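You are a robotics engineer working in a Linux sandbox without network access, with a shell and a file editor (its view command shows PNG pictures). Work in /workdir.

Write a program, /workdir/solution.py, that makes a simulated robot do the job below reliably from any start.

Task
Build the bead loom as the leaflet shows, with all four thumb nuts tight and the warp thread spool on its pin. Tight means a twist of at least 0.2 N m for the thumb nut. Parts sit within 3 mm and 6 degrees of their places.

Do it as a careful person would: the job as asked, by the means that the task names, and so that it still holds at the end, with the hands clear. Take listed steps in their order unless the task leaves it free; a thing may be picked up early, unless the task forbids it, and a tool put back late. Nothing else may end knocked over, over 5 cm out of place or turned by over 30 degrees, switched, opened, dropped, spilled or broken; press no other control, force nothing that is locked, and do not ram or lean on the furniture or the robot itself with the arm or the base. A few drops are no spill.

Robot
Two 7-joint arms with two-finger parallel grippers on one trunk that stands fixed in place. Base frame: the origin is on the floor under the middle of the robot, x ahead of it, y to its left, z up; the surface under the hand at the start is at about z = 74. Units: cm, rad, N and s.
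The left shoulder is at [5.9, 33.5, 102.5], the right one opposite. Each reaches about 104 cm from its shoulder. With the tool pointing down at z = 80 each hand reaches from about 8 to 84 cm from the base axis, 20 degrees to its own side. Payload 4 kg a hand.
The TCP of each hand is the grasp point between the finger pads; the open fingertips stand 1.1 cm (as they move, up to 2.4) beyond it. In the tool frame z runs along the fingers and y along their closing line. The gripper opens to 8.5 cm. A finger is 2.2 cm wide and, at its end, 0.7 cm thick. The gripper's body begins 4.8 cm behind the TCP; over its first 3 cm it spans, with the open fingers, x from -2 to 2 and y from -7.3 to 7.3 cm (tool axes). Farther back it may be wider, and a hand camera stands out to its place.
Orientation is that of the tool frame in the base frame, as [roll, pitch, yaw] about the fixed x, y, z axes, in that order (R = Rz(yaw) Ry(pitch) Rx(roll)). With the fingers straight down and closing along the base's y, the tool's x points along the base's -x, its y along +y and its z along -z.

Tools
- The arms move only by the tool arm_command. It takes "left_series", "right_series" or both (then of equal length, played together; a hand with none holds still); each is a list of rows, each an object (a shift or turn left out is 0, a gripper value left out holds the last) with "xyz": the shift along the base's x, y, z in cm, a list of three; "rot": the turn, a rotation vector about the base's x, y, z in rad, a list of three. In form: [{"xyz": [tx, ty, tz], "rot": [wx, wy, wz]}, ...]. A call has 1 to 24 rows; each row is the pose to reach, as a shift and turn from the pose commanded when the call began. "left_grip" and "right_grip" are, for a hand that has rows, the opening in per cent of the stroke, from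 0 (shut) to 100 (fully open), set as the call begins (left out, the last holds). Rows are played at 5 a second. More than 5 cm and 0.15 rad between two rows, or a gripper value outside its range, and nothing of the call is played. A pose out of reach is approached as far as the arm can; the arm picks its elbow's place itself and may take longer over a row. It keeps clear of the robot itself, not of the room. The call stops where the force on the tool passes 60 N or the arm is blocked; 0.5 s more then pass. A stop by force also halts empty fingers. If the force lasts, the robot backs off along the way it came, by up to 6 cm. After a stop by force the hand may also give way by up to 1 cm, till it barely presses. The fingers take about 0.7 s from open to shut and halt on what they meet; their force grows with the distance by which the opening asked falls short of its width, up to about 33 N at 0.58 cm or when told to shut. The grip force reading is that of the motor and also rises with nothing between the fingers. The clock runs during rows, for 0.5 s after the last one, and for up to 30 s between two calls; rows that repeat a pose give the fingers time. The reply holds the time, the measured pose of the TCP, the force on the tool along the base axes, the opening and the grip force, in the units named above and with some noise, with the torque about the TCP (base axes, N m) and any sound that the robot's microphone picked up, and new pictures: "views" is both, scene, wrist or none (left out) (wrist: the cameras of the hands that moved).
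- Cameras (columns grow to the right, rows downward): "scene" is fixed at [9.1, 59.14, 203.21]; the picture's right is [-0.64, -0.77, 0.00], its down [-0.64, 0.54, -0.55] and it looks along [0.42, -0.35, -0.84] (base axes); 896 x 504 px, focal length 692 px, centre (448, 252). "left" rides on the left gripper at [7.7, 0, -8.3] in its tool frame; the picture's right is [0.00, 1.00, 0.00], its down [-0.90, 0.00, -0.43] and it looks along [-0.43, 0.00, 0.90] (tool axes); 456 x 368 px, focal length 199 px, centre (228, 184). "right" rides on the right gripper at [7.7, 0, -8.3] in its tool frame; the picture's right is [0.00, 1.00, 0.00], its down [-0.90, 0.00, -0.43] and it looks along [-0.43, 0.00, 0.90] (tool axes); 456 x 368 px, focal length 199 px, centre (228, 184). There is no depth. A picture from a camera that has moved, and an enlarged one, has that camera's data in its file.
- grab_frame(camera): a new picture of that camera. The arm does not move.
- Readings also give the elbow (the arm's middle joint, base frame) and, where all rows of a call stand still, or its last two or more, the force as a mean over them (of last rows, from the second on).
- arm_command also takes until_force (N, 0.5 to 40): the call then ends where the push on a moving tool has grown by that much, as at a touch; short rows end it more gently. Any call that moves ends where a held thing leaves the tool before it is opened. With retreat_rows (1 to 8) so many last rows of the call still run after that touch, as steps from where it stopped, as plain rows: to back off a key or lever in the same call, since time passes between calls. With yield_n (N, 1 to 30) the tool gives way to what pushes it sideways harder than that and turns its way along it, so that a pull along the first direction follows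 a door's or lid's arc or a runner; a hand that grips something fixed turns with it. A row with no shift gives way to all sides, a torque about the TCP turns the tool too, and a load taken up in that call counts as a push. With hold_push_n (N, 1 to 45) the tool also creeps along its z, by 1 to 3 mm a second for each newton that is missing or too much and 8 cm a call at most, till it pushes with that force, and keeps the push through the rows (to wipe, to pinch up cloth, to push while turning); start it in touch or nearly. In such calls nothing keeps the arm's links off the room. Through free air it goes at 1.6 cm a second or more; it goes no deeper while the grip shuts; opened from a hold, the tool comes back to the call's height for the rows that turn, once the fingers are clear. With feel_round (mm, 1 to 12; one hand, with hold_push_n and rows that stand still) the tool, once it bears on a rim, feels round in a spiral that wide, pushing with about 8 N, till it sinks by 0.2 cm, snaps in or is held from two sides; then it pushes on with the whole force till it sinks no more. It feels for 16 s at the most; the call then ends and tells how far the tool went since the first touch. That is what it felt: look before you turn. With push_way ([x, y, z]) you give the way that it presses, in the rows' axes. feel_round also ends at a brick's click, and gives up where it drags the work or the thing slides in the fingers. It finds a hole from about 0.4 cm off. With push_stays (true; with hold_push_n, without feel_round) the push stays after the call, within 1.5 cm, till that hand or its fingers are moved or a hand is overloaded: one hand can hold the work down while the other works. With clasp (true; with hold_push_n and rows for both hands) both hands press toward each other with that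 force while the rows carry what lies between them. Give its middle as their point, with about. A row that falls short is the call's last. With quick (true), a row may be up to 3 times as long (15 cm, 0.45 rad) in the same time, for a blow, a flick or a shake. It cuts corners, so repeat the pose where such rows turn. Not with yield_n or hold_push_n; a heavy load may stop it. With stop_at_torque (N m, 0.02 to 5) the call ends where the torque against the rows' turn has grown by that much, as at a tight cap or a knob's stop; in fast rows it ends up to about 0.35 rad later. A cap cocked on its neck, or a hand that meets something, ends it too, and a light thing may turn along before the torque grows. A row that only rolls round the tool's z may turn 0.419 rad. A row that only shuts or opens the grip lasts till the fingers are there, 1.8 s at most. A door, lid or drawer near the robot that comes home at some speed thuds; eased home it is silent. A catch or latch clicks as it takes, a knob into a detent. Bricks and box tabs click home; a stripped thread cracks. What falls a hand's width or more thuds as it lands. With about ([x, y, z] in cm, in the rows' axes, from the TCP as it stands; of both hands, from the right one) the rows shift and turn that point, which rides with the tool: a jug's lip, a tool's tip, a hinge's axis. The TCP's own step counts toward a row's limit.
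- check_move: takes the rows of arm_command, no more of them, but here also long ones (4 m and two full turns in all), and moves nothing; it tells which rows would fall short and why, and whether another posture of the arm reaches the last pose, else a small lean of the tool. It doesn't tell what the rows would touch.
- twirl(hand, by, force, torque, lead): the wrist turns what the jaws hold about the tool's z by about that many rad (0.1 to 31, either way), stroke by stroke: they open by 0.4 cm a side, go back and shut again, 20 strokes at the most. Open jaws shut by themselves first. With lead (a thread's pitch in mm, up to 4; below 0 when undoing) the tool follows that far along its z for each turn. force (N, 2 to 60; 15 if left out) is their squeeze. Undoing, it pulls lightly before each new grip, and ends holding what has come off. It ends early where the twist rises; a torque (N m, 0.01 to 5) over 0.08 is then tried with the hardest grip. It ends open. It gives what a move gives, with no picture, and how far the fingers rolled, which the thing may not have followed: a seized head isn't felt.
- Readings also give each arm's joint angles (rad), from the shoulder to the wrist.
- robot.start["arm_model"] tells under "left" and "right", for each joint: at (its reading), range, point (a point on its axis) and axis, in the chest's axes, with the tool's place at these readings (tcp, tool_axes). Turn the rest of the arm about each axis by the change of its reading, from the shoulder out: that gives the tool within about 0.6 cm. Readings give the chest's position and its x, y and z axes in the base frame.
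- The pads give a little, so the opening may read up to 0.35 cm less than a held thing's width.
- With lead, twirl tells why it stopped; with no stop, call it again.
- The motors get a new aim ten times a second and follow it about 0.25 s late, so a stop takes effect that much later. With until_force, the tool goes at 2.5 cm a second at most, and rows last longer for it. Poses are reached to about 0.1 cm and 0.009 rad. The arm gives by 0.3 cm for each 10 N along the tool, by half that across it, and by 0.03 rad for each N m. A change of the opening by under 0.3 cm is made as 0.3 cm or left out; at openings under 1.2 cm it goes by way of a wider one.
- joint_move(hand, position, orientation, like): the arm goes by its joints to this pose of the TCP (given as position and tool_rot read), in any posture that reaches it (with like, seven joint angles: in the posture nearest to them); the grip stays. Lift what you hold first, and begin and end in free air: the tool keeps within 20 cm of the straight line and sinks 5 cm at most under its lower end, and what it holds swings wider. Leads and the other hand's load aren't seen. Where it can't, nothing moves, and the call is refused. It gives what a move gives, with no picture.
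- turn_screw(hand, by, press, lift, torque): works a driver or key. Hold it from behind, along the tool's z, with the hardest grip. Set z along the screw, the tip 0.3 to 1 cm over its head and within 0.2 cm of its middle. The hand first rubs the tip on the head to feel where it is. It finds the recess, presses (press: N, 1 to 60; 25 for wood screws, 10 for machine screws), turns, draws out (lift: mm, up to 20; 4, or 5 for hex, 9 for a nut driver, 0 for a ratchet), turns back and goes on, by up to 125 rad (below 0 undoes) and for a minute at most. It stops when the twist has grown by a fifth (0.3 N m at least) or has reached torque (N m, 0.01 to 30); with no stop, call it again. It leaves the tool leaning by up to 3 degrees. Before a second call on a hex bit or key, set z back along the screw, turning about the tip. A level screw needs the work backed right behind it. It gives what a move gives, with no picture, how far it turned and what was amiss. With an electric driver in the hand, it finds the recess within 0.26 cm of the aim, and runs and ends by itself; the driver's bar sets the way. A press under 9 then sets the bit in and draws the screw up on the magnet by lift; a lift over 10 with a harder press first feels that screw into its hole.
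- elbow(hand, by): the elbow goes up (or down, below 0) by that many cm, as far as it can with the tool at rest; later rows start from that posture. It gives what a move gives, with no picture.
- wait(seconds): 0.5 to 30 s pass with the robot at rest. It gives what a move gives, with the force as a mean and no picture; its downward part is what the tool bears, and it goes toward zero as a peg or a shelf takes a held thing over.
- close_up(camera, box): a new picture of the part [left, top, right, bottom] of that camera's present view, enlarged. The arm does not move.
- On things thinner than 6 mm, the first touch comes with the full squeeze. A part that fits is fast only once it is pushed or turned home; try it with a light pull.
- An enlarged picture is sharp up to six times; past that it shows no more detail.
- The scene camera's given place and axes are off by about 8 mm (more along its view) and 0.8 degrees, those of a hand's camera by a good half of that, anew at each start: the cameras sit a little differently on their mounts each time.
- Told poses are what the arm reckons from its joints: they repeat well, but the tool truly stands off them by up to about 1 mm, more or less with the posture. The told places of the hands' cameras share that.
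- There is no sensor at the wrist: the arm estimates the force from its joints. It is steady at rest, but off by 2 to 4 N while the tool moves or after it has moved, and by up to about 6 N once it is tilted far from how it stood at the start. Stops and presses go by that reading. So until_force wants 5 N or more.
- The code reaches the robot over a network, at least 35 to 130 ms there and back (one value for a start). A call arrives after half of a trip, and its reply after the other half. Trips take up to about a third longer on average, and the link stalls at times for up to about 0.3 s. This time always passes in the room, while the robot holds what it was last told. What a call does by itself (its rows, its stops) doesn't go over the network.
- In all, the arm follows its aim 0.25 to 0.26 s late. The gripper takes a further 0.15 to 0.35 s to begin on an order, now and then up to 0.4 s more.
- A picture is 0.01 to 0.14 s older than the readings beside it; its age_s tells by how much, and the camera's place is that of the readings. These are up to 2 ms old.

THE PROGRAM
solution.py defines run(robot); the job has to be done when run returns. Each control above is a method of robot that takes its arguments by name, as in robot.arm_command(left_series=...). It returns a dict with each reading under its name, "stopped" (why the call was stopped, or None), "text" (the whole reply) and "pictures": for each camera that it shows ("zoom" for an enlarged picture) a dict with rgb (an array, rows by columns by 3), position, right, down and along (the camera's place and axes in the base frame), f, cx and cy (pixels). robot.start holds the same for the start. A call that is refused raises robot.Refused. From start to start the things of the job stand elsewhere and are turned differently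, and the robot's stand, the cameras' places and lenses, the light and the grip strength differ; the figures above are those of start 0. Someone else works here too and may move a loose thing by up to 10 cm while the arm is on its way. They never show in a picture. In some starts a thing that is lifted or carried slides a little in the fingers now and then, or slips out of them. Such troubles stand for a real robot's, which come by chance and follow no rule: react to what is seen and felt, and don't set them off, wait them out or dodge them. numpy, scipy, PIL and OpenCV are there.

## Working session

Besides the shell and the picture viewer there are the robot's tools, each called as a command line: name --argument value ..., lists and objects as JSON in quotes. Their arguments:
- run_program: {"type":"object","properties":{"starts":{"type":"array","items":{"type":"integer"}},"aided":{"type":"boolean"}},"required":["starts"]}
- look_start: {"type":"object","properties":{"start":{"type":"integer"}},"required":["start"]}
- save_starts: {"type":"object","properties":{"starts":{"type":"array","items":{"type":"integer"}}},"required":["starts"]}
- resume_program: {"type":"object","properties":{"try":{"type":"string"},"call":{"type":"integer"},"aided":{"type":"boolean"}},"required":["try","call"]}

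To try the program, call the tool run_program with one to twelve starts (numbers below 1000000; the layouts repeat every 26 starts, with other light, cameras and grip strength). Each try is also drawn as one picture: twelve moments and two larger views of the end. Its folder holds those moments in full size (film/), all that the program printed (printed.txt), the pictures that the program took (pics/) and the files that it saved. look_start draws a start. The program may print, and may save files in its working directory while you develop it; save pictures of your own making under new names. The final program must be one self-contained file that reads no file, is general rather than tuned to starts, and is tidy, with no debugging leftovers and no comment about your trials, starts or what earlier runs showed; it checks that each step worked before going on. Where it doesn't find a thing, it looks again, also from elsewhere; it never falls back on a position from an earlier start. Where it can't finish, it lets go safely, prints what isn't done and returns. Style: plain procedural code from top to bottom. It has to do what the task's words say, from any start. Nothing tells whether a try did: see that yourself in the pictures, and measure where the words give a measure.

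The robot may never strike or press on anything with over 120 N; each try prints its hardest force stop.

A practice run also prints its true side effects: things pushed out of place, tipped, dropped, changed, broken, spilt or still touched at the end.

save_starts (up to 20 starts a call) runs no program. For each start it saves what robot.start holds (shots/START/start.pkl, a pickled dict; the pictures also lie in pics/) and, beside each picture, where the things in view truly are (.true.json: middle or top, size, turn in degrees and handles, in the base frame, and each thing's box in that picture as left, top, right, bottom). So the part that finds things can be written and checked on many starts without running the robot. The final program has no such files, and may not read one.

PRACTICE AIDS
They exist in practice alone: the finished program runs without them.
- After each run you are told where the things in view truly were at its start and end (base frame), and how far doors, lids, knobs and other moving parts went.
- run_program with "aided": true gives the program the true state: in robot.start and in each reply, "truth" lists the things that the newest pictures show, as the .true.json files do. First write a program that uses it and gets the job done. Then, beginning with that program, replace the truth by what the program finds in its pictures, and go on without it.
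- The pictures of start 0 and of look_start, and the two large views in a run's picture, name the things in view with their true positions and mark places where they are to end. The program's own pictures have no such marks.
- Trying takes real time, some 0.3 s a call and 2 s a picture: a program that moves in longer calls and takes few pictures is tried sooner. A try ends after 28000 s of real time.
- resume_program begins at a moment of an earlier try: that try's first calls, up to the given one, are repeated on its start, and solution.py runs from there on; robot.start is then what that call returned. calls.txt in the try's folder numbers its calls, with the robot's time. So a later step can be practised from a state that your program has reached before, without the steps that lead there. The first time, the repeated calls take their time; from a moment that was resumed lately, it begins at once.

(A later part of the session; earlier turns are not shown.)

```bash
cd /workdir && ls && wc -l src/*.py && cat src/f_job.py
```

```text
dev
pics
runs
shots
solution.py
solution_final_026.py
solution_final_033.py
src
src_013
src_015
src_020
src_021
src_023
src_026
src_029
src_032
src_033
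src_040
start0
   214 src/a_shapes.py
   223 src/b_vision.py
   366 src/c_find.py
   235 src/d_move.py
   289 src/e_plan.py
   707 src/f_job.py
  2034 total
# ---------------------------------------------------------------- keeping track of the table

def missing(kind):
    held = [arm["held"] for arm in arms.values() if arm["held"]]
    return COUNTS[kind] - sum(thing["kind"] == kind for thing in all_things() + held)


def forget(part):
    """Takes note that this loose part has to be sought again."""
    world["loose"], world["lost_near"] = without(world["loose"], part), centre_of(part)


def move_loom(pose):
    """Takes the base to be at this pose, and with it all that has been fitted."""
    shift = pose @ inverse(world["base"]["pose"])
    for thing in [world["base"]] + world["fitted"]:
        thing["pose"] = shift @ thing["pose"]


def locate_loom(views, anywhere=False):
    """Measures the loom anew, as one thing. False if it doesn't show."""
    loom, others = joined([world["base"]] + world["fitted"]), world["loose"] + world["fixtures"]
    stayed, moved = dict(loom), dict(loom)
    confirm(views, stayed, others, reaches=(0.3, 0.15))
    confirm(views, moved, others)
    found = moved if moved["score"] > stayed["score"] + 0.02 else stayed
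    if anywhere and found["score"] < 0.7:
        found = max(found, find_loom(views, loom, world["fixtures"], 2) or found, key=lambda guess: guess["score"])
    print('   loom %.2f %.2f %.2f' % (stayed['score'], moved['score'], found['score']), (inverse(loom['pose']) @ found['pose'])[:2, 3], '%.4f' % turn_of(inverse(loom['pose']) @ found['pose'])[2], found.get('spread', [0, 0])[:2])  #D
    if found["score"] > LEAST_SCORE["base"]:
        move_loom(found["pose"])
    return found["score"] > LEAST_SCORE["base"]


def check_loom(hand, views):
    """Measures the loom in these views, or else from farther off. It has to be about where it was."""
    before = world["base"]["pose"]
    if not locate_loom(views):
        locate_loom(views_of(hand, centre_of(world["base"]), height=27), anywhere=True)
        raise Trouble("the base didn't show where it was")
    if norm(apply(world["base"]["pose"] - before, SHAPES["base"]["corners"])).max() > 2:
        raise Trouble("the base has been moved")


def review(views, parts):
    """Measures these loose parts anew, and forgets those that are gone. Gives the ones that showed."""
    shown = []
    for part in parts:
        others, trial = without(all_things(), part), dict(part)
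        match = colour_match(views, part, others)
        if match is None:
            continue
        if confirm(views, trial, others) > min(LEAST_SCORE[part["kind"]], 0.75 * part["score"]):
            part["pose"] = trial["pose"]
            shown.append(part)
        elif match < 0.3 and not (part["kind"] == "nut" and is_dazzling(views, part)):
            print('   gone', part['kind'], centre_of(part), match, trial['score'])  #D
            forget(part)
    return shown


def survey_poses(hand):
    """Places from which the camera sees the table; all of them are higher than the leaflet."""
    s, z = SIGN[hand], world["table"]
    return [tilted((50, 38 * s, z + 31), 0, 0), tilted((64, 44 * s, z + 33), 0, 0.5),
            tilted((64, 6 * s, z + 32), -0.3 * s, 0.7), tilted((48, 6 * s, z + 31), -1.4 * s, 0.2),
            tilted((52, 26 * s, z + 31), 1.3 * s, 0.3)]


def views_of(hand, point, headings=(0, -1.6, 1.3), height=19, aside=0):
    """Views of a point from some sides, as far as the arm gets there: from above, or aslant from this far aside."""
    take_turn(hand)
    inward = (SHOULDERS[hand] - point)[:2] / norm((SHOULDERS[hand] - point)[:2])
    views = []
    for heading in SIGN[hand] * np.array(headings):
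        for back in sorted(range(-10, 44, 2), key=lambda back: abs(back - (0.5 if aside else 4.5))):
            near = point[:2] + back * inward + aside * np.array([np.cos(heading), np.sin(heading)])
            tool = tilted((*near, world["table"] + height), heading, 0 if aside else 0.25)
            if strain(hand, tool, REACH - 1) < np.inf and clearance(moving_things(hand, tool), world["fixtures"]) > 2.5:
                travel(hand, tool)
                views.append(look(hand))
                break
    return views


def nearer_hand(point):
    return "left" if point[1] > centre_of(world["base"])[1] / 2 else "right"


def views_all_round(hand, part):
    """Close views of a part, aslant from four sides."""
    set_opening(hand, STROKE)
    return views_of(hand, centre_of(part), (-2.2, -0.7, 0.7, 2.2), 12, 9)


def find_missing(views):
    """Adds the missing parts that show in these views, if only faintly, after a close look at how each one rests."""
    for kind in COUNTS:
        for _ in range(missing(kind)):
            part = find_part(views, kind, all_things(), LIES[kind])
            for guess in [part] if part else faint_parts(views, kind, all_things()):
                print('   found', kind, centre_of(guess), '%.2f' % guess['score'], guess['lie'])  #D
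                if part is None or len(LIES[kind]) > 1:
                    part = best_lie(views_all_round(nearer_hand(centre_of(guess)), guess), guess, all_things())
                if part is not None:
                    print('   rests', kind, centre_of(part), '%.2f' % part['score'], part['lie'], '%.2f' % yaw_of(part['pose']))  #D
                    world["loose"].append(part)
                    break
            else:
                break


def find_strays(views, point):
    """Adds the missing parts that lie on or against other things, after a look at this point from all round."""
    hand = nearer_hand(point)
    set_opening(hand, STROKE)
    headings = np.array([-2.4, -1.4, 0, 1.4, 2.4]) + np.random.uniform(-0.2, 0.2)
    aslant = views_of(hand, point, headings, 20, 12)
    find_missing(aslant)
    views = views[-3:] + aslant
    for kind in COUNTS:
        for _ in range(missing(kind)):
            part = find_stray(views, kind, all_things(), point)
            if part is None:
                break
            print('   stray', kind, centre_of(part), '%.2f' % part['score'], '%.2f' % part['lie'], '%.2f' % yaw_of(part['pose']))  #D
            world["loose"].append(part)


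def survey():
    """Views of the whole table."""
    views = []
    for hand in HANDS:
        take_turn(hand)
        set_opening(hand, STROKE)
        for tool in survey_poses(hand):
            travel(hand, shifted(tool, np.r_[np.random.uniform(-3, 3, 2), 0]))
            views.append(look(hand))
    return views


def search():
    """Looks for missing parts: where one has just been lost, then all over the table and round the loom."""
    places = [None] if world["lost_near"] is None else [world["lost_near"], None]
    world["loose"] = [part for part in world["loose"] if not is_stray(part)]
    world["lost_near"] = None
    for point in places:
        if point is None:
            views = survey()
        else:
            set_opening(nearer_hand(point), STROKE)
            views = views_of(nearer_hand(point), point, height=24)
        locate_loom(views, anywhere=True)
        review(views, world["loose"])
        world["lost_near"] = None
        find_missing(views)
        if any(map(missing, COUNTS)):
            find_strays(views, centre_of(world["base"]) if point is None else point)
        if not any(map(missing, COUNTS)):
            return


def get_ready(robot):
    """Brings both arms into their working posture, surveys the table and calibrates the cameras."""
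    world.update(robot=robot, table=74.0, top=np.ones(GRID.shape[:2], bool), base=None, fitted=[], loose=[],
                 fixtures=[], failures=[], doubts=[], lost_near=None)
    note(robot.start)
    pictures, mounts = {hand: [robot.start["pictures"][hand]] for hand in HANDS}, {hand: [] for hand in HANDS}
    for arm in arms.values():
        arm.update(aim=arm["tool"], doubt=1.0, held=None, parked=False)
    for hand in HANDS:
        take_posture(hand, survey_poses(hand)[0])
    for shift in ((0, 0, 0), (-3, 3, 5)):
        for hand in HANDS:
            for tool in survey_poses(hand):
                go(hand, shifted(tool, shift))
                pictures[hand].append(play(hand, [arms[hand]["aim"]], views="wrist")["pictures"][hand])
                mounts[hand].append(inverse(arms[hand]["tool"]) @ told_camera(pictures[hand][-1]))
            go(hand, survey_poses(hand)[0])
        world["told_mount"] = {hand: mean_pose(mounts[hand]) for hand in HANDS}
        world["mount"] = dict(world["told_mount"])
        world["gains"] = {hand: colour_cast(pictures[hand]) for hand in HANDS}
        views = [make_view(hand, picture, STROKE) for hand in HANDS for picture in pictures[hand]]
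        base = find_loom(views, make_thing("base", np.eye(4)), [], 1)
        if base is not None:
            calibrate(views, [base], (2.0, 1.2, 0.6, 0.3))
            base = world["base"] = find_loom(views, base, [], 1)  # now that the views agree, the pin shows better
            print('   base', base and (base['score'], base['support'], centre_of(base), yaw_of(base['pose'])))  #D
        if base is not None and base["score"] > LEAST_SCORE["base"]:
            break
    else:
        raise Trouble("the base isn't to be seen")
    calibrate(views, [base], (0.6, 0.3))
    world["top"] = table_top(views, base)
    leaflet = find_leaflet(views, [base])
    world["fixtures"] = [leaflet] if leaflet else []
    for kind, count in COUNTS.items():
        for _ in range(count):
            part = find_part(views, kind, all_things(), (0,))
            world["loose"] += [part] if part else []
    print('   found', [(t['kind'], round(float(t['score']), 2)) for t in world['loose']], leaflet and leaflet['pose'][:2, 3])  #D
    for hand in HANDS:
        close = views_of(hand, centre_of(base) + (0, 8 * SIGN[hand], 0), (1.4, 0, -1.4, -2.6), 15)
        review(close, world["loose"])
        own = [view for view in views if view["hand"] == hand]
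        calibrate(own + close, [base] + world["loose"], (0.6, 0.3, 0.15, 0.15))
        print('mount', hand, world['told_mount'][hand][:3, 3], (inverse(world['told_mount'][hand]) @ world['mount'][hand])[:3, 3], turn_of(inverse(world['told_mount'][hand]) @ world['mount'][hand]))  #D
    find_missing(views)


# ---------------------------------------------------------------- taking and putting down

def look_at_part(hand, part, grasp):
    """Measures the part from where the hand is about to take it. It has to be about where it was."""
    tool, above = part["pose"] @ grasp["tool"], overhead(part["kind"], part["pose"], grasp)
    behind = tool @ make_pose((0, 0, (above[2, 3] - tool[2, 3]) / tool[2, 2]))
    is_free = strain(hand, behind) < np.inf and clearance([hand_at(behind, STROKE)], world["fixtures"]) > 2
    travel(hand, behind if is_free else above)
    set_opening(hand, STROKE)
    views, before = [look(hand)], dict(part)
    if confirm(views, dict(part), without(all_things(), part)) < 0.6:
        print('   second look', confirm(views, dict(part), without(all_things(), part)))  #D
        views += views_of(hand, centre_of(part), (-1.2, 1.2))
    if part["kind"] == "nut" and confirm(views, dict(part), without(all_things(), part)) < 0.6:
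        print('   third look', confirm(views, dict(part), without(all_things(), part)))  #D
        views += views_all_round(hand, part)  # from above, the brass may be lost in a glare
    shown = review(views, [near for near in world["loose"] if gap(near, part, 6) < 6])
    is_shown = any(near is part for near in shown)
    print('   seen', part['kind'], is_shown, '%.2f' % confirm(views, dict(part), without(all_things(), part)), centre_of(part), centre_of(part) - centre_of(before))  #D
    if not is_shown:
        forget(part)
    if not is_shown or norm(centre_of(part) - centre_of(before)) > 1.5:
        raise Trouble(f"the {part['kind']} isn't where it was")


def close_on(hand, kind, pose, grasp, opening):
    """Comes down on the thing and grips it. False if the hand meets something on the way or doesn't get hold of it."""
    arm, tool = arms[hand], pose @ grasp["tool"]
    travel(hand, overhead(kind, pose, grasp))
    set_opening(hand, opening)
    if press(hand, tool, 9, 0.5) and norm(arm["tool"][:3, 3] - tool[:3, 3]) > 0.3:
        print('   met something', (arm['tool'] - tool)[:3, 3], arm['force'])  #D
        return False
    set_opening(hand, 0)
    print('   grip', hand, kind, arm['width'], (inverse(tool) @ arm['tool'])[:3, 3], turn_of(inverse(tool) @ arm['tool']), arm['joints'])  #D
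    if grasp["least"] < arm["width"] < grasp["width"] + (0.3 if grasp["square"] else 1.5):
        return True
    set_opening(hand, opening)
    return False


def is_held_askew(hand, part):
    """Whether the shut fingers show the part farther along its length than it should be."""
    view, others = look(hand), without(all_things(), part)
    scores = {x: confirm([view], dict(part, pose=part["pose"] @ make_pose((x, 0, 0))), others, reaches=(0.6, 0.3))
              for x in range(-10, 11)}
    print('   askew %.2f' % (max(scores.values()) - scores[0]), '%.2f' % scores[0], max(scores, key=scores.get))  #D
    return max(scores, key=scores.get) not in (-1, 0, 1) and max(scores.values()) > scores[0] + 0.15


def take(plan):
    hand, part, grasp = plan["hand"], plan["part"], plan["grasp"]
    arm, kind = arms[hand], part["kind"]
    part["pose"] = plan["take"]["pose"]
    take_turn(hand)
    if not is_stray(part):
        look_at_part(hand, part, grasp)
    opening = free_opening(part["pose"], grasp, without(all_things(), part), TAKE_MARGINS)
    if opening is None:
        raise Trouble(f"there is no room to take the {kind}")
    if not close_on(hand, kind, part["pose"], grasp, opening):
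        forget(part)
        raise Trouble(f"the fingers didn't get hold of the {kind}")
    if kind not in ROUND and grasp["square"] and is_held_askew(hand, part):
        set_opening(hand, opening)
        forget(part)
        raise Trouble(f"the fingers have got the {kind} by the wrong spot")
    # Shutting the jaws has centred the part between them; the rest of the arm's miss stays.
    miss = inverse(arm["tool"]) @ part["pose"] @ grasp["tool"]
    arm.update(held=part, grasp=grasp, source={"pose": part["pose"], "opening": opening, "lie": part["lie"]},
               in_hand=make_pose(miss[:3, 3] * (1, 0, 1), turn_of(miss) * (0, 1, 0)) @ inverse(grasp["tool"]))
    world["loose"] = without(world["loose"], part)
    rise(hand)


def look_holding(hand):
    """A view with a part in the hand. Notes if the part has clearly sunk or swung in the fingers."""
    arm, view = arms[hand], look(hand)
    if arm["grasp"]["square"]:
        part, bare = view["carried"][0], dict(view, carried=[])
        kept, slid = dict(part), dict(part)
< truncated lines 319-432 >
...wept)
        if plan is None:
            raise Trouble(f"a {in_way[0]['kind']} lies in the base's way")
        return relay(plan)
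    seat = min((loom_seat(-STUD, y, 0) for y in (-STUD, STUD)), key=lambda seat: (world["base"]["pose"] @ seat)[0, 3])
    hand, grasp, seat = plan_touch("stud", seat, grasps_of("stud")[:4], 1.0)
    check_loom(hand, views_of(hand, (world["base"]["pose"] @ seat)[:3, 3], (0,)))
    if not close_on(hand, "stud", world["base"]["pose"] @ seat, grasp, 2.6):
        raise Trouble("the fingers didn't get hold of the base's stud")
    start = arms[hand]["tool"]
    press(hand, shifted(arms[hand]["aim"], shift), 20, 0.5)
    move_loom(shifted(world["base"]["pose"], (arms[hand]["tool"] - start)[:3, 3] * (1, 1, 0)))
    let_go(hand, 2.6)
    locate_loom(views_of(hand, centre_of(world["base"]), (0, -1.4)), anywhere=True)


# ---------------------------------------------------------------- building the loom

# The leaflet's steps: the part, its seats in the loom's frame, and how high it is when it begins to go in.
STEPS = [
    ("side", [loom_seat(0, y, BASE_TOP) for y in (-STUD, STUD)], STUD_TOP),
    ("roller", [loom_seat(x, 0, BASE_TOP + 3.52, np.pi / 2) for x in (-ROLLER_X, ROLLER_X)], BASE_TOP + 5.3),
    ("bridge", [loom_seat(x, 0, BASE_TOP + 2.75, np.pi / 2) for x in (-BRIDGE_X, BRIDGE_X)], BASE_TOP + 4),
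    ("rail", [loom_seat(0, y, BASE_TOP + 4) for y in (-STUD, STUD)], STUD_TOP),
    ("nut", [loom_seat(x, y, BASE_TOP + 5.2) for x, y in STUDS], STUD_TOP),
    ("spool", [loom_seat(PIN_X, 0, BASE_TOP)], PIN_TOP),
]

# For nudging a part that lies across the sides: the fingertips' height in its frame, and their run-up.
NUDGES = {"roller": (0.7, 0.45), "bridge": (2.3, 1.2)}
NUDGE_Y = 4.25  # where the shut fingers just touch a part that lies amid the loom

TIGHT_AIM = 0.3  # N m, well over the 0.2 that is asked for
TWIST_PER_SQUEEZE = 0.0075  # N m for each N of the grip, when the pads begin to slip on a nut
TWIST_PER_STROKE = 0.02  # N m that a slow stroke with slipping pads adds


def true_seat(kind, seat, views):
    """Where the part belongs. Rollers and bridges lie in the sides, which have some play on their studs."""
    pose = world["base"]["pose"] @ seat
    if kind in ("roller", "bridge"):
        sides = [dict(thing) for thing in world["fitted"] if thing["kind"] == "side"]
        others = [thing for thing in all_things() if thing["kind"] != "side"]
        fit(views, sides, (0.05, 0.05, 0.01, 0.005, 0.001, 0.01), others, (0.3, 0.15))
        notches = [apply(side["pose"], [(seat[0, 3], 0, 0), (-seat[0, 3], 0, 0)]) for side in sides]
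        notches = [pair[norm(pair - pose[:3, 3]).argmin()] for pair in notches]
        along, across, _ = apply(inverse(pose), np.mean(notches, 0))
        pose = pose @ make_pose((along if kind == "roller" else 0, across, 0))  # a bridge has to fit between the rails
    return pose


def wiggle(hand, tool, size):
    """Pushes the held part down lightly while it goes round in a spiral and turns a little to and fro."""
    start = shifted(tool, (arms[hand]["aim"][2, 3] - tool[2, 3]) * UP)
    angles = np.arange(1, 24) * 0.82
    poses = [make_pose(start[:3, 3] + size * angle / angles[-1] * np.array([np.cos(angle), np.sin(angle), 0]),
                       0.06 * size * np.sin(0.6 * angle) * UP) @ shifted(start, -start[:3, 3]) for angle in angles]
    play(hand, poses + [start], hold_push_n=5, push_way=[0, 0, -1])


def lower_in(hand, tool, slack):
    """Lowers the held part, feeling for the way where it catches. True if it ends within slack of its seat."""
    arm = arms[hand]
    for size in (0, 0.2, 0.35, 0.35):
        if size:
            wiggle(hand, tool, size)
        press(hand, shifted(tool, -0.3 * UP), 6)
        print('   pushed', size, 'left %.2f' % (arm['tool'][2, 3] - tool[2, 3]), (arm['tool'] - tool)[:2, 3], arm['force'])  #D
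        if arm["tool"][2, 3] - tool[2, 3] < slack:
            return True
    return False


def roll(hand, angle, pace, **options):
    """Turns the tool about its own axis, clockwise as seen from behind it."""
    steps = np.linspace(0, angle, int(abs(angle) / pace) + 2)[1:]
    follow(hand, [arms[hand]["aim"] @ make_pose(turn=step * UP) for step in steps], **options)


def start_thread(hand, tool, feel):
    """Sets the nut on its stud and turns it under a light push. True if it then holds against a light pull."""
    arm = arms[hand]
    press(hand, tool, 6, 0.15)
    print('   touched %.2f' % (arm['tool'][2, 3] - tool[2, 3]), (arm['tool'] - tool)[:2, 3])  #D
    if feel:
        wiggle(hand, tool, 0.3)
    for share in (0.5, 1):
        roll(hand, share * (arm["roll"] + 2.6), 0.15, hold_push_n=5)
        print('   rolled %.2f' % (arm['tool'][2, 3] - tool[2, 3]), (arm['tool'] - tool)[:2, 3], '%.2f' % arm['roll'], arm['force'])  #D
    readings = []
    for lift in (0.25, 0.3, -0.3):
        play(hand, [shifted(arm["aim"], lift * UP)] * 3)
        readings.append(arm["tool"][2, 3] + 0.03 * arm["force"][2])
    print('   pull test %.2f' % (readings[1] - readings[0]))  #D
    holds = readings[1] - readings[0] < 0.18
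    if not holds:  # the light loom may have come up with the nut, so turn it back before it is lifted
        roll(hand, arm["roll"] - 2.5, 0.15)
    return holds


def insert(hand, seat, entry):
    """Carries the held part to its seat, measuring both on the way, and lowers it. False if it doesn't go in."""
    arm = arms[hand]
    kind, depth = arm["held"]["kind"], entry - seat[2, 3]
    top = overhead(kind, world["base"]["pose"] @ seat, arm["grasp"])
    views = []
    for forward in (8, 5, 2, 0):
        tool = shifted(top, forward * top[:3, 0] * (1, 1, 0) + 4 * UP)
        if strain(hand, tool) < np.inf and clearance(moving_things(hand, tool), world["fixtures"]) > 2.5:
            travel(hand, tool)
            views.append(look_holding(hand))
            break
    travel(hand, top)
    views.append(look_holding(hand))
    check_loom(hand, views)
    for attempt in range(2):
        tool = true_seat(kind, seat, views) @ inverse(arm["in_hand"])
        must_go(hand, shifted(tool, (depth + 1.5) * UP), 2.0)
        views = views[:2 * (attempt == 0)] + [look_holding(hand)]
        check_loom(hand, views)
        tool = true_seat(kind, seat, views) @ inverse(arm["in_hand"])
        if kind == "nut" and (norm(arm["in_hand"][:2, 3]) > 0.2 or arm["in_hand"][2, 2] > -0.998):
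            raise Trouble("the nut has slid in the fingers")
        must_go(hand, shifted(tool, (depth + 2) * UP), 2.0)
        must_go(hand, shifted(tool, (depth + 0.7) * UP), 0.5)
        print('   miss', (arm['tool'] - tool)[:2, 3], turn_of(inverse(tool) @ arm['tool']))  #D
        if start_thread(hand, tool, attempt > 0) if kind == "nut" else lower_in(hand, tool, max(0.35, depth / 5)):
            return True
        go(hand, shifted(arm["aim"], (tool[2, 3] + depth + 1.5 - arm["aim"][2, 3]) * UP), 0.5)
    return False


def make_room(side):
    """Nudges the rollers and bridges with the shut fingers, till their thick middles clear the rail on this side."""
    grasps = [make_grasp(0, (0, 0, 0), tilt) for tilt in (0, 0.15, 0.3, 0.45)]
    for part in [part for part in world["fitted"] if part["kind"] in NUDGES]:
        (height, run_up), (x, _, z) = NUDGES[part["kind"]], part["seat"][:3, 3]
        hand, grasp, place = plan_touch("rail", loom_seat(x, side * NUDGE_Y, z + height), grasps, 0.2)
        take_turn(hand)
        set_opening(hand, 0)
        travel(hand, overhead("rail", world["base"]["pose"] @ place, grasp))
        locate_loom([look(hand)])
        start, end = (world["base"]["pose"] @ shifted(place, (0, side * y, 0)) @ grasp["tool"] for y in (run_up, 0))
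        must_go(hand, shifted(start, 3 * UP), 2.0)
        if not press(hand, start, 6):
            press(hand, end, 6, 0.15)
        print('   nudged', hand, part['kind'], (arms[hand]['tool'] - end)[:3, 3], arms[hand]['force'])  #D
        rise(hand)


def tighten(hand, height):
    """Runs the nut down its stud till the twist rises, then turns it on with the hardest grip while the pads slip.

    height is that of the tool with the nut home. True if the twist was felt both before and after the hard strokes.
    """
    arm, was_home = arms[hand], False
    arm["held"] = None
    for _ in range(8):
        stopped = call("twirl", hand=hand, by=20, lead=1.0, torque=0.13)["stopped"] or ""
        is_home = "rose to the torque" in stopped or "turns too hard" in stopped
        print('   twirl', arm['tool'][:3, 3], '%.2f' % height, stopped, NUTS())  #D
        lose_aim(hand)
        start = tool_pose((*arm["tool"][:2, 3], height + 0.15), bearing(hand, arm["tool"]) + 1.5)
        go(hand, start, 1.0)
        if is_home and was_home:
            return True
        twist, was_home = 0, is_home
        while is_home and twist < TIGHT_AIM:
            set_opening(hand, 0)
            twist = max(twist, TWIST_PER_SQUEEZE * arm["squeeze"]) + TWIST_PER_STROKE
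            roll(hand, 3, 0.032)
            print('   hard stroke', arm['squeeze'], '%.2f' % twist, NUTS())  #D
            set_opening(hand, 3.6)
            go(hand, start)
    return False


def measure_seated(hand, kind, seat):
    """The part as it shows in or near its seat, or None; and whether it is within the task's limits."""
    set_opening(hand, STROKE)
    views, part, score = [look(hand)], None, 0
    for more in (False, True):
        if more:
            views += views_of(hand, (world["base"]["pose"] @ seat)[:3, 3], (-1.2, 1.2))
        if score < 0.6:
            part = make_thing(kind, world["base"]["pose"] @ seat)
        world["fitted"].append(part)
        locate_loom(views)
        world["fitted"].pop()
        score = confirm(views, part, all_things(), (0.3, 0.3, 0.3 * (kind in ROUND), 0, 0, 0.03), (0.6, 0.3, 0.15))
        error = inverse(world["base"]["pose"] @ seat) @ part["pose"]
        print('   seated %.2f' % score, error[:3, 3], turn_of(error))  #D
        if score > 0.45 and norm(error[:2, 3]) < 0.3 and abs(error[2, 3]) < 0.45 and norm(turn_of(error)) < 0.08:
            return part, True
    return (part if score > 0.45 else None), False


def seat_part(plan, seat, entry):
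    """Takes a part, sets it in its seat and checks that it is there."""
    hand, kind = plan["hand"], plan["part"]["kind"]
    put = inverse(world["base"]["pose"]) @ plan["put"]["pose"]
    if kind == "nut":  # wind the wrist back, so that the first turn can be a long one
        wound = bearing(hand, plan["put"]["pose"] @ plan["grasp"]["tool"]) + 2
        put = put @ make_pose(turn=(wound - yaw_of(plan["put"]["pose"])) * UP)
    print('fit', kind, hand, 'cost %.2f' % plan['grasp']['cost'], centre_of(plan['part']), '->', plan['put']['pose'][:2, 3], plan['take']['opening'], plan['put']['opening'])  #D
    world["plan"] = plan
    take(plan)
    if not insert(hand, put, entry):
        if kind == "rail":
            clear_hands()
            make_room(np.sign(seat[1, 3]))
        raise Trouble(f"the {kind} doesn't go in")
    is_tight = kind == "nut" and tighten(hand, (world["base"]["pose"] @ put @ plan["grasp"]["tool"])[2, 3])
    let_go(hand, plan["put"]["opening"])
    part, is_seated = measure_seated(hand, kind, put)
    if is_seated or is_tight:
        world["fitted"].append(dict(make_thing(kind, world["base"]["pose"] @ put), seat=seat))
        world["doubts"] += ["a nut may not be tight"] * (kind == "nut" and not is_tight)
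    elif part is not None:
        world["loose"].append(part)
        raise Trouble(f"the {kind} doesn't sit right")
    else:
        world["lost_near"] = (world["base"]["pose"] @ put)[:3, 3]
        raise Trouble(f"the {kind} isn't in its seat")


def next_move(kind, seat, entry):
    """One move toward filling this seat: a search, pulling the base nearer, moving a loose part, or seating one."""
    strays = [part for part in world["loose"] if is_stray(part)]
    parts = strays or [part for part in world["loose"] if part["kind"] == kind]
    if world["lost_near"] is not None or not parts:
        return search()
    if not strays and not world["fitted"] and not studs_in_reach(world["base"]["pose"], 0.3):
        return drag_base()
    plan = None if strays else plan_direct(parts, world["base"]["pose"] @ seat)
    if plan is not None:
        return seat_part(plan, seat, entry)
    neighbours = [part for part in without(world["loose"], parts[0]) if gap(part, parts[0]) < 2.2]
    plan = plan_relay(parts, None if strays else world["base"]["pose"] @ seat) or plan_relay(neighbours)
    if plan is not None:
        return relay(plan)
    plan = plan_slide(parts[0])
    if plan is not None:
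        return slide(plan)
    forget(parts[0])
    raise Trouble(f"no hand can get at the {parts[0]['kind']}")


def is_filled(seat):
    return any(thing["seat"] is seat for thing in world["fitted"])


def build():
    for kind, seats, entry in STEPS:
        for seat in sorted(seats, key=lambda seat: -(world["base"]["pose"] @ seat)[0, 3]):
            for _ in range(18):
                world["plan"] = None
                try:
                    next_move(kind, seat, entry)
                except Trouble as trouble:
                    print(f"Trying again: {trouble}.")
                    if world["plan"]:
                        world["failures"].append((world["plan"]["hand"], id(world["plan"]["grasp"])))
                    clear_hands()
                if is_filled(seat):
                    break
            else:
                raise Trouble(f"a {kind} couldn't be fitted")


def inspect_loom():
    """Takes a last look at the whole loom, and notes the parts that don't show in their seats."""
    hand = nearer_hand(centre_of(world["base"]))
    set_opening(hand, STROKE)
    views = views_of(hand, centre_of(world["base"]), height=24)
    locate_loom(views, anywhere=True)
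    for part in world["fitted"]:
        match = colour_match(views, part, all_things()) or 0
        if match < 0.3:  # from above, it may be hidden or lost in a glare
            match = colour_match(views_of(hand, centre_of(part), (-2, 0, 2), 18, 12), part, all_things())
        print('   inspected', part['kind'], match)  #D
        if match is not None and match < 0.3:
            world["doubts"].append(f"a {part['kind']} doesn't show in its seat")


def run(robot):
    try:
        get_ready(robot)
        build()
        inspect_loom()
    except Trouble as trouble:
        world["doubts"].append(str(trouble))
        clear_hands()
    for hand in HANDS:
        try:
            park(hand)
            if not arms[hand]["held"]:
                set_opening(hand, STROKE)
        except Trouble as trouble:
            print(f"The hand stays where it is: {trouble}.")
    undone = world["doubts"] + [f"a {kind} isn't fitted" for kind, seats, _ in STEPS for seat in seats
                                if not is_filled(seat)]
    print(f"The loom isn't finished: {'; '.join(undone)}." if undone else "The loom is built.")
```

```bash
cd /workdir && sed -n 255,375p src/f_job.py; cat dev/pull.py; cat dev/build.py
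```

```text
    scores = {x: confirm([view], dict(part, pose=part["pose"] @ make_pose((x, 0, 0))), others, reaches=(0.6, 0.3))
              for x in range(-10, 11)}
    print('   askew %.2f' % (max(scores.values()) - scores[0]), '%.2f' % scores[0], max(scores, key=scores.get))  #D
    return max(scores, key=scores.get) not in (-1, 0, 1) and max(scores.values()) > scores[0] + 0.15


def take(plan):
    hand, part, grasp = plan["hand"], plan["part"], plan["grasp"]
    arm, kind = arms[hand], part["kind"]
    part["pose"] = plan["take"]["pose"]
    take_turn(hand)
    if not is_stray(part):
        look_at_part(hand, part, grasp)
    opening = free_opening(part["pose"], grasp, without(all_things(), part), TAKE_MARGINS)
    if opening is None:
        raise Trouble(f"there is no room to take the {kind}")
    if not close_on(hand, kind, part["pose"], grasp, opening):
        forget(part)
        raise Trouble(f"the fingers didn't get hold of the {kind}")
    if kind not in ROUND and grasp["square"] and is_held_askew(hand, part):
        set_opening(hand, opening)
        forget(part)
        raise Trouble(f"the fingers have got the {kind} by the wrong spot")
    # Shutting the jaws has centred the part between them; the rest of the arm's miss stays.
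    miss = inverse(arm["tool"]) @ part["pose"] @ grasp["tool"]
    arm.update(held=part, grasp=grasp, source={"pose": part["pose"], "opening": opening, "lie": part["lie"]},
               in_hand=make_pose(miss[:3, 3] * (1, 0, 1), turn_of(miss) * (0, 1, 0)) @ inverse(grasp["tool"]))
    world["loose"] = without(world["loose"], part)
    rise(hand)


def look_holding(hand):
    """A view with a part in the hand. Notes if the part has clearly sunk or swung in the fingers."""
    arm, view = arms[hand], look(hand)
    if arm["grasp"]["square"]:
        part, bare = view["carried"][0], dict(view, carried=[])
        kept, slid = dict(part), dict(part)
        confirm([bare], kept, all_things(), (0.04, 0, 0.04, 0, 0.003, 0), (0.15,))
        confirm([bare], slid, all_things(), (0.04, 0, 0.6, 0, 0.15, 0), (0.8, 0.4, 0.2, 0.15))
        slide = inverse(part["pose"]) @ slid["pose"]
        print('   held %.2f %.2f' % (kept['score'], slid['score']), slide[[0, 2], 3], '%.3f' % turn_of(slide)[1], slid['spread'][[0, 2, 4]], 'w', arm['width'])  #D
        needed = max(kept["score"] + 0.15, 0.5 if slide[2, 3] < 0 else 0.8)  # a part seldom slides up
        if slid["score"] > needed and norm(slide[:3, 3]) + 3 * norm(turn_of(slide)) > 0.35:
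            print('   SLID')  #D
            view["carried"], arm["in_hand"] = [slid], inverse(view["tool"]) @ slid["pose"]
    return view


def let_go(hand, opening, back=0.0):
    """Opens the fingers, draws them back along their length by so much, and lifts the hand."""
    arms[hand]["held"] = None
    set_opening(hand, max(opening, arms[hand]["width"] + 0.5))
    if back:
        go(hand, arms[hand]["aim"] @ make_pose((0, 0, -back)), 0.5)
    rise(hand)


def put_down(hand, put):
    """Sets the held part on the table. If that is to change how it rests, it has to be sought there."""
    arm = arms[hand]
    part = dict(arm["held"], pose=put["pose"])
    travel(hand, overhead(part["kind"], put["pose"], arm["grasp"]))
    look_holding(hand)
    tool = put["pose"] @ inverse(arm["in_hand"])
    if strain(hand, tool, REACH + 0.6) == np.inf or lowest([hand_at(tool, put["opening"])]) < 0:
        tool = put["pose"] @ arm["grasp"]["tool"]
    go(hand, shifted(tool, 3 * UP), 2.0)
    press(hand, shifted(tool, -0.15 * UP), 6)
    print('   put', (arm['tool'] - tool)[:3, 3], arm['width'], arm['joints'])  #D
    settles = put["lie"] != part["lie"] or is_stray(part)
    let_go(hand, put["opening"], 2.0 * settles)
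    world["loose"].append(part)
    if settles:
        forget(part)
        travel(hand, survey_poses(hand)[0])
        take_posture(hand, survey_poses(hand)[0])


def relay(plan):
    print('relay', plan['hand'], plan['part']['kind'], centre_of(plan['part']), '->', plan['put']['pose'][:2, 3], 'cost %.1f' % plan['grasp']['cost'], plan['grasp']['square'], plan['part']['lie'], plan['grasp']['lie'])  #D
    world["plan"] = plan
    take(plan)
    put_down(plan["hand"], plan["put"])


def slide(plan):
    """Draws a part over the table with the shut fingers on its top. Then it has to be sought again."""
    hand, part, arm = plan["hand"], plan["part"], arms[plan["hand"]]
    print('slide', hand, part['kind'], centre_of(part), plan['shift'])  #D
    take_turn(hand)
    travel(hand, shifted(plan["tool"], (CARRY - lowest([hand_at(plan["tool"], 0)])) * UP))
    set_opening(hand, 0)
    if press(hand, shifted(plan["tool"], -1.2 * UP), 6):
        way = between(hand, arm["aim"], shifted(arm["aim"], plan["shift"]), 0.7)
        follow(hand, way, hold_push_n=8, push_way=[0, 0, -1])
        part["pose"] = shifted(part["pose"], plan["shift"])
    rise(hand)
    forget(part)


def clear_hands():
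    """After a step has gone wrong: sets what a hand holds on the table, and lifts the hands clear."""
    for hand, arm in arms.items():
        for afresh in (True, False):
            try:
                rise(hand)
                if arm["held"]:
                    part, pose = arm["held"], arm["tool"] @ arm["in_hand"]
                    put = afresh and free_spot(hand, part["kind"], pose, arm["grasp"], part["lie"], all_things())
                    put_down(hand, put or arm["source"])
            except Trouble as trouble:
                print(f"While clearing the hand: {trouble}.")


# ---------------------------------------------------------------- bringing the base within reach

def loom_seat(x, y, z, yaw=0.0):
    return make_pose((x, y, z), yaw * UP)


def studs_in_reach(base, margin):

_st = start_thread; _pl = play
def start_thread(hand, tool, feel):
    ok = _st(hand, tool, feel)
    if ok and not feel:
        roll(hand, arms[hand]["roll"] - 2.5, 0.15); print('UNDONE', arms[hand]['roll'], arms[hand]['force'], NUTS())
        return False
    return ok
TIGHT_AIM = 0
import glob,sys,re
src=''.join(open(f).read() for f in sorted(glob.glob('/workdir/src/[a-z]_*.py')))
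if 'final' in sys.argv:
    src=''.join(l for l in src.splitlines(True) if not l.rstrip().endswith('#D'))
else:
    src+=open('/workdir/dev/hook.py').read()
    for f in sys.argv[1:]: src+=open(f).read()
open('/workdir/solution.py','w').write(src); compile(src,'s','exec'); print(len(src.splitlines()),'lines')
```

```bash
cd /workdir && cat src/d_move.py
```

```text
# ---------------------------------------------------------------- moving the arms

SIGN = {"left": 1, "right": -1}
SHOULDERS = {hand: np.array([6, 33 * SIGN[hand], 102.5]) for hand in HANDS}
UPPER_ARM = 42
FOREARM = 31.4
WRIST = 31  # from the wrist to the TCP
REACH = 72.4  # from the shoulder to the wrist
STROKE = 8.52
CARRY = 10.4  # over the table, clear of all that stands on it but the leaflet

arms = {hand: {} for hand in HANDS}  # for each: the measured and the commanded pose, the opening, what it holds


class Trouble(Exception):
    """A step didn't work out."""


def note(reply):
    for hand, arm in arms.items():
        if hand + "_position" in reply:
            turn = Rotation.from_euler("xyz", reply[hand + "_tool_rot"]).as_rotvec()
            arm.update(tool=make_pose(reply[hand + "_position"], turn), width=reply[hand + "_width"],
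                       force=np.array(reply[hand + "_ft_force"]), squeeze=reply[hand + "_gripper_force"],
                       roll=-SIGN[hand] * reply[hand + "_joint angles"][6])
            arm["joints"] = reply[hand + "_joint angles"]  #D
    return reply


def call(control, **arguments):
    """Uses one of the robot's controls and notes the readings."""
    try:
        return note(getattr(world["robot"], control)(**arguments))
    except world["robot"].Refused as refusal:
        raise Trouble(f"{control} was refused ({refusal})") from refusal


def tool_pose(position, heading, lean=(0, 0, 0)):
    """The tool pointing down with its camera toward heading, then leant by a level rotation vector."""
    return make_pose(position, lean) @ make_pose(turn=heading * UP) @ make_pose(turn=(np.pi, 0, 0))


def tilted(position, heading, tilt):
    """The tool with its fingers swung toward the camera's side by tilt."""
    return tool_pose(position, heading, tilt * np.array([np.sin(heading), -np.cos(heading), 0]))


def heading_and_lean(tool, near):
    axis = np.array([tool[1, 2], -tool[0, 2], 0])
    lean = axis * np.arctan2(norm(axis), -tool[2, 2]) / (norm(axis) + 1e-12)
    return near + wrap(yaw_of(make_pose(turn=-lean) @ tool) - near), lean


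def wrist_of(hand, tool):
    return tool[:3, 3] - WRIST * tool[:3, 2] - SHOULDERS[hand]


def bearing(hand, tool):
    wrist = wrist_of(hand, tool)
    return np.arctan2(wrist[1], wrist[0])


def wrist_bend(hand, tool):
    """How far the tool is bent down from the line of the forearm, with the elbow up."""
    wrist = wrist_of(hand, tool)
    dip = np.arccos(min((norm(wrist) ** 2 + FOREARM ** 2 - UPPER_ARM ** 2) / (2 * norm(wrist) * FOREARM), 1))
    return np.arctan2(-tool[2, 2], tool[:2, 2] @ wrist[:2] / norm(wrist[:2])) - dip + np.arcsin(wrist[2] / norm(wrist))


def strain(hand, tool, reach=REACH):
    """How awkward this pose is for the arm: 0 if easy, inf if out of its reach."""
    wrist = wrist_of(hand, tool)
    if norm(wrist) > reach or norm(wrist[:2]) < 20 or wrist[0] < 3 or SIGN[hand] * wrist[1] < -58:
        return np.inf
    roll, bend = abs(heading_and_lean(tool, bearing(hand, tool))[0] - bearing(hand, tool)), wrist_bend(hand, tool)
    if roll > 2.7 or bend > 1.9:
        return np.inf
    return (0.4 * max(norm(wrist) - 68, 0) + 0.15 * max(40 - norm(wrist[:2]), 0) + 2 * max(roll - 1.9, 0) + 0.1 * roll
            + 0.05 * max(-SIGN[hand] * wrist[1] - 35, 0) + 5 * max(0.2 - bend, 0))


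def between(hand, start, goal, pace=4.0):
    """The poses of a straight move. The wrist rolls the way that keeps it off its stops."""
    roll = arms[hand]["roll"] if start is arms[hand]["aim"] else 0
    first, first_lean = heading_and_lean(start, bearing(hand, start) + roll)
    hardly_turns = norm(turn_of(goal @ inverse(start))) < 0.1 and norm(goal[:2, 3] - start[:2, 3]) < 3
    last, last_lean = heading_and_lean(goal, first if hardly_turns else bearing(hand, goal))
    shift = goal[:3, 3] - start[:3, 3]
    count = int(max(norm(shift) / pace, (abs(last - first) + norm(last_lean - first_lean)) / 0.14)) + 1
    return [tool_pose(start[:3, 3] + t * shift, first + t * (last - first), first_lean + t * (last_lean - first_lean))
            for t in np.arange(1, count + 1) / count]


def lose_aim(hand):
    """After a move that the robot has steered itself, the measured pose stands in for the commanded one."""
    arms[hand].update(aim=arms[hand]["tool"], doubt=1.0)


def play(hand, poses, **options):
    """Plays the poses as one call. Keeps track of the commanded pose, and of what the hand holds."""
    arm = arms[hand]
    start = arm["aim"]
    rows = [{"xyz": (pose[:3, 3] - start[:3, 3]).tolist(), "rot": turn_of(pose @ inverse(start)).tolist()}
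            for pose in poses]
    reply = call("arm_command", **{hand + "_series": rows}, **options)
    arm["aim"] = poses[-1]
    way, got = poses[-1][:3, 3] - start[:3, 3], arm["tool"][:3, 3] - start[:3, 3]
    if reply["stopped"] and "until_force" in options:
        arm["aim"] = shifted(start, way * (got @ way) / (way @ way + 1e-9))
    elif reply["stopped"] or "hold_push_n" in options:
        lose_aim(hand)
    if arm["held"] and "left the tool" in (reply["stopped"] or ""):
        call("wait", seconds=1.0)
    if arm["held"] and arm["width"] < arm["grasp"]["least"] - 0.3:
        kind, arm["held"] = arm["held"]["kind"], None
        world["lost_near"] = arm["tool"][:3, 3] - got * min(1, 14 / (norm(got) + 1e-9))  # the stop comes late
        raise Trouble(f"the {kind} has slipped out of the fingers")
    return reply


def follow(hand, poses, **options):
    """Plays any number of poses. False if the tool was stopped on the way."""
    for first in range(0, len(poses), 24):
        reply = play(hand, poses[first:first + 24], **options)
        if reply["stopped"]:
            if 'changed by as much' not in reply['stopped']: print('   stopped', hand, poses[-1][:3, 3], reply['stopped'])  #D
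            return False
    return True


def press(hand, goal, force, pace=0.3):
    """Moves the tool straight toward the goal till it touches something. True if it did."""
    return not follow(hand, between(hand, arms[hand]["aim"], goal, pace), until_force=force)


def go(hand, goal, pace=4.0):
    """Moves the tool straight to the goal through free air. False if it was stopped or fell short."""
    arm = arms[hand]
    for _ in range(3):
        if not follow(hand, between(hand, arm["aim"], goal, pace)):
            return False
        miss = inverse(goal) @ arm["tool"]
        if norm(miss[:3, 3]) < 0.45 and norm(turn_of(miss)) < 0.04:
            # The mean of many readings tells best where the commanded pose is.
            arm["aim"] = goal @ make_pose(arm["doubt"] * miss[:3, 3], arm["doubt"] * turn_of(miss))
            arm["doubt"] = max(arm["doubt"] / (1 + arm["doubt"]), 0.2)
            return True
        print('   short', hand, goal[:3, 3], miss[:3, 3], turn_of(miss), arm['joints'])  #D
        lose_aim(hand)
    return False


def must_go(hand, goal, pace=4.0):
    if not go(hand, goal, pace):
        raise Trouble(f"the {hand} arm didn't get to where it was sent")


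def set_opening(hand, width):
    play(hand, [arms[hand]["aim"]], **{hand + "_grip": float(np.clip(100 * width / STROKE, 0, 100))})


def look(hand):
    """A view from the hand's camera, once the arm has come to rest."""
    reply = play(hand, [arms[hand]["aim"]], views="wrist")
    view = make_view(hand, reply["pictures"][hand], arms[hand]["width"])
    return dict(view, carried=moving_things(hand, view["tool"])[1:])


def all_things():
    """What stands on the table, as far as known."""
    return [world["base"]] + world["fitted"] + world["loose"] + world["fixtures"]


def moving_things(hand, tool):
    """The hand, and what it holds, with the tool at this pose."""
    arm = arms[hand]
    held = [make_thing(arm["held"]["kind"], tool @ arm["in_hand"])] if arm["held"] else []
    return [hand_at(tool, arm["width"])] + held


def clearance(things, obstacles, limit=3.0):
    return min([gap(thing, obstacle, limit) for thing in things for obstacle in obstacles], default=limit)


def rise(hand):
    """Lifts the hand straight up to where it can travel."""
    aim = arms[hand]["aim"]
    short = CARRY - lowest(moving_things(hand, aim))
    if short > 0.3:
        go(hand, shifted(aim, short * UP), 2.0)


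def travel(hand, goal):
    """Takes the hand to the goal above the parts, round the leaflet if need be."""
    rise(hand)
    start = arms[hand]["aim"]
    ends = [moving_things(hand, end) for end in (start, goal)]
    room = min([2.5] + [clearance(end, world["fixtures"]) - 0.3 for end in ends])
    height = min([CARRY] + [lowest(end) for end in ends]) - 1.5
    reach = max(REACH, norm(wrist_of(hand, start))) + 0.8
    routes = [[start, goal]] + [[start, shifted(start, shift), shifted(goal, shift), goal]
                                for up in (0, 5, 12, 20) for back in (0, 4, 8, 14, 22) for shift in [(-back, 0, up)]]
    for route in routes:
        poses = [pose for first, last in zip(route, route[1:]) for pose in between(hand, first, last, 3.0)]
        if all(norm(wrist_of(hand, pose)) < reach and lowest(moving_things(hand, pose)) > height
               and clearance(moving_things(hand, pose), world["fixtures"]) >= room for pose in poses):
            if len(route) > 2: print('   detour', route[1][:3, 3] - start[:3, 3])  #D
            for pose in route[1:]:
                must_go(hand, pose)
            return
    raise Trouble("there is no free way for the hand")


def take_posture(hand, tool):
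    """Takes the hand to this upright pose by the joints, with the elbow up and the wrist amid its range."""
    try:
        call("joint_move", hand=hand, position=tool[:3, 3].tolist(), orientation=[np.pi, 0, 0],
             like=[-0.2, 0.4, -0.2, 1.4, 0.1, 1.35, 0])
        arms[hand].update(aim=tool, doubt=0.5)
    except Trouble:
        must_go(hand, tool)


def park(hand):
    if not arms[hand]["parked"]:
        travel(hand, tilted((50, 44 * SIGN[hand], world["table"] + 28), 1.6 * SIGN[hand], -0.2))
        arms[hand]["parked"] = True


def take_turn(hand):
    """Gets the other hand out of this one's way."""
    park("left" if hand == "right" else "right")
    arms[hand]["parked"] = False
```

```bash
cd /workdir && grep -h -A4 "touched" runs/0{26,29,3,40}*/log.txt | grep -E "touched|rolled|pull test" | paste - - - - | awk '{print}' | sed -E 's/\[[^]]*\]//g' | awk '{print $2, $4, $7, $NF}' | sort -k3 -n | tail -40
```

```text
0.59 0.56 0.53 -0.20
0.60 0.57 0.53 -0.16
0.62 0.58 0.53 -0.09
0.66 0.59 0.53 -0.15
0.57 0.55 0.54 -0.13
0.59 0.56 0.54 -0.19
0.62 0.58 0.54 -0.14
0.52 0.53 0.55 -0.15
0.60 0.57 0.55 -0.23
0.98 0.65 0.55 0.11
0.67 0.63 0.56 -0.21
0.71 0.67 0.60 -0.19
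0.93 0.80 0.69 -0.10
0.92 0.87 0.82 -0.09
1.28 1.24 1.20 0.31
1.35 1.32 1.30 0.29
1.52 1.47 1.47 0.28
1.53 1.51 1.49 0.28
1.55 1.50 1.49 0.34
1.55 1.53 1.50 0.29
1.56 1.53 1.52 0.30
1.56 1.56 1.55 0.33
1.57 1.57 1.56 0.24
1.58 1.56 1.56 0.23
1.58 1.56 1.57 0.19
1.59 1.56 1.57 0.33
1.57 1.58 1.58 0.33
1.57 1.58 1.58 0.33
1.60 1.58 1.58 0.36
1.63 1.61 1.59 0.28
1.60 1.58 1.60 0.31
1.57 1.57 1.61 0.30
1.62 1.61 1.61 0.31
1.66 1.65 1.61 0.31
1.68 1.64 1.67 0.27
1.74 1.70 1.70 0.29
1.71 1.71 1.71 0.26
1.77 1.75 1.74 0.27
1.81 1.78 1.78 0.17
1.94 1.90 1.86 0.25grep: runs/026*/log.txt: No such file or directory
```

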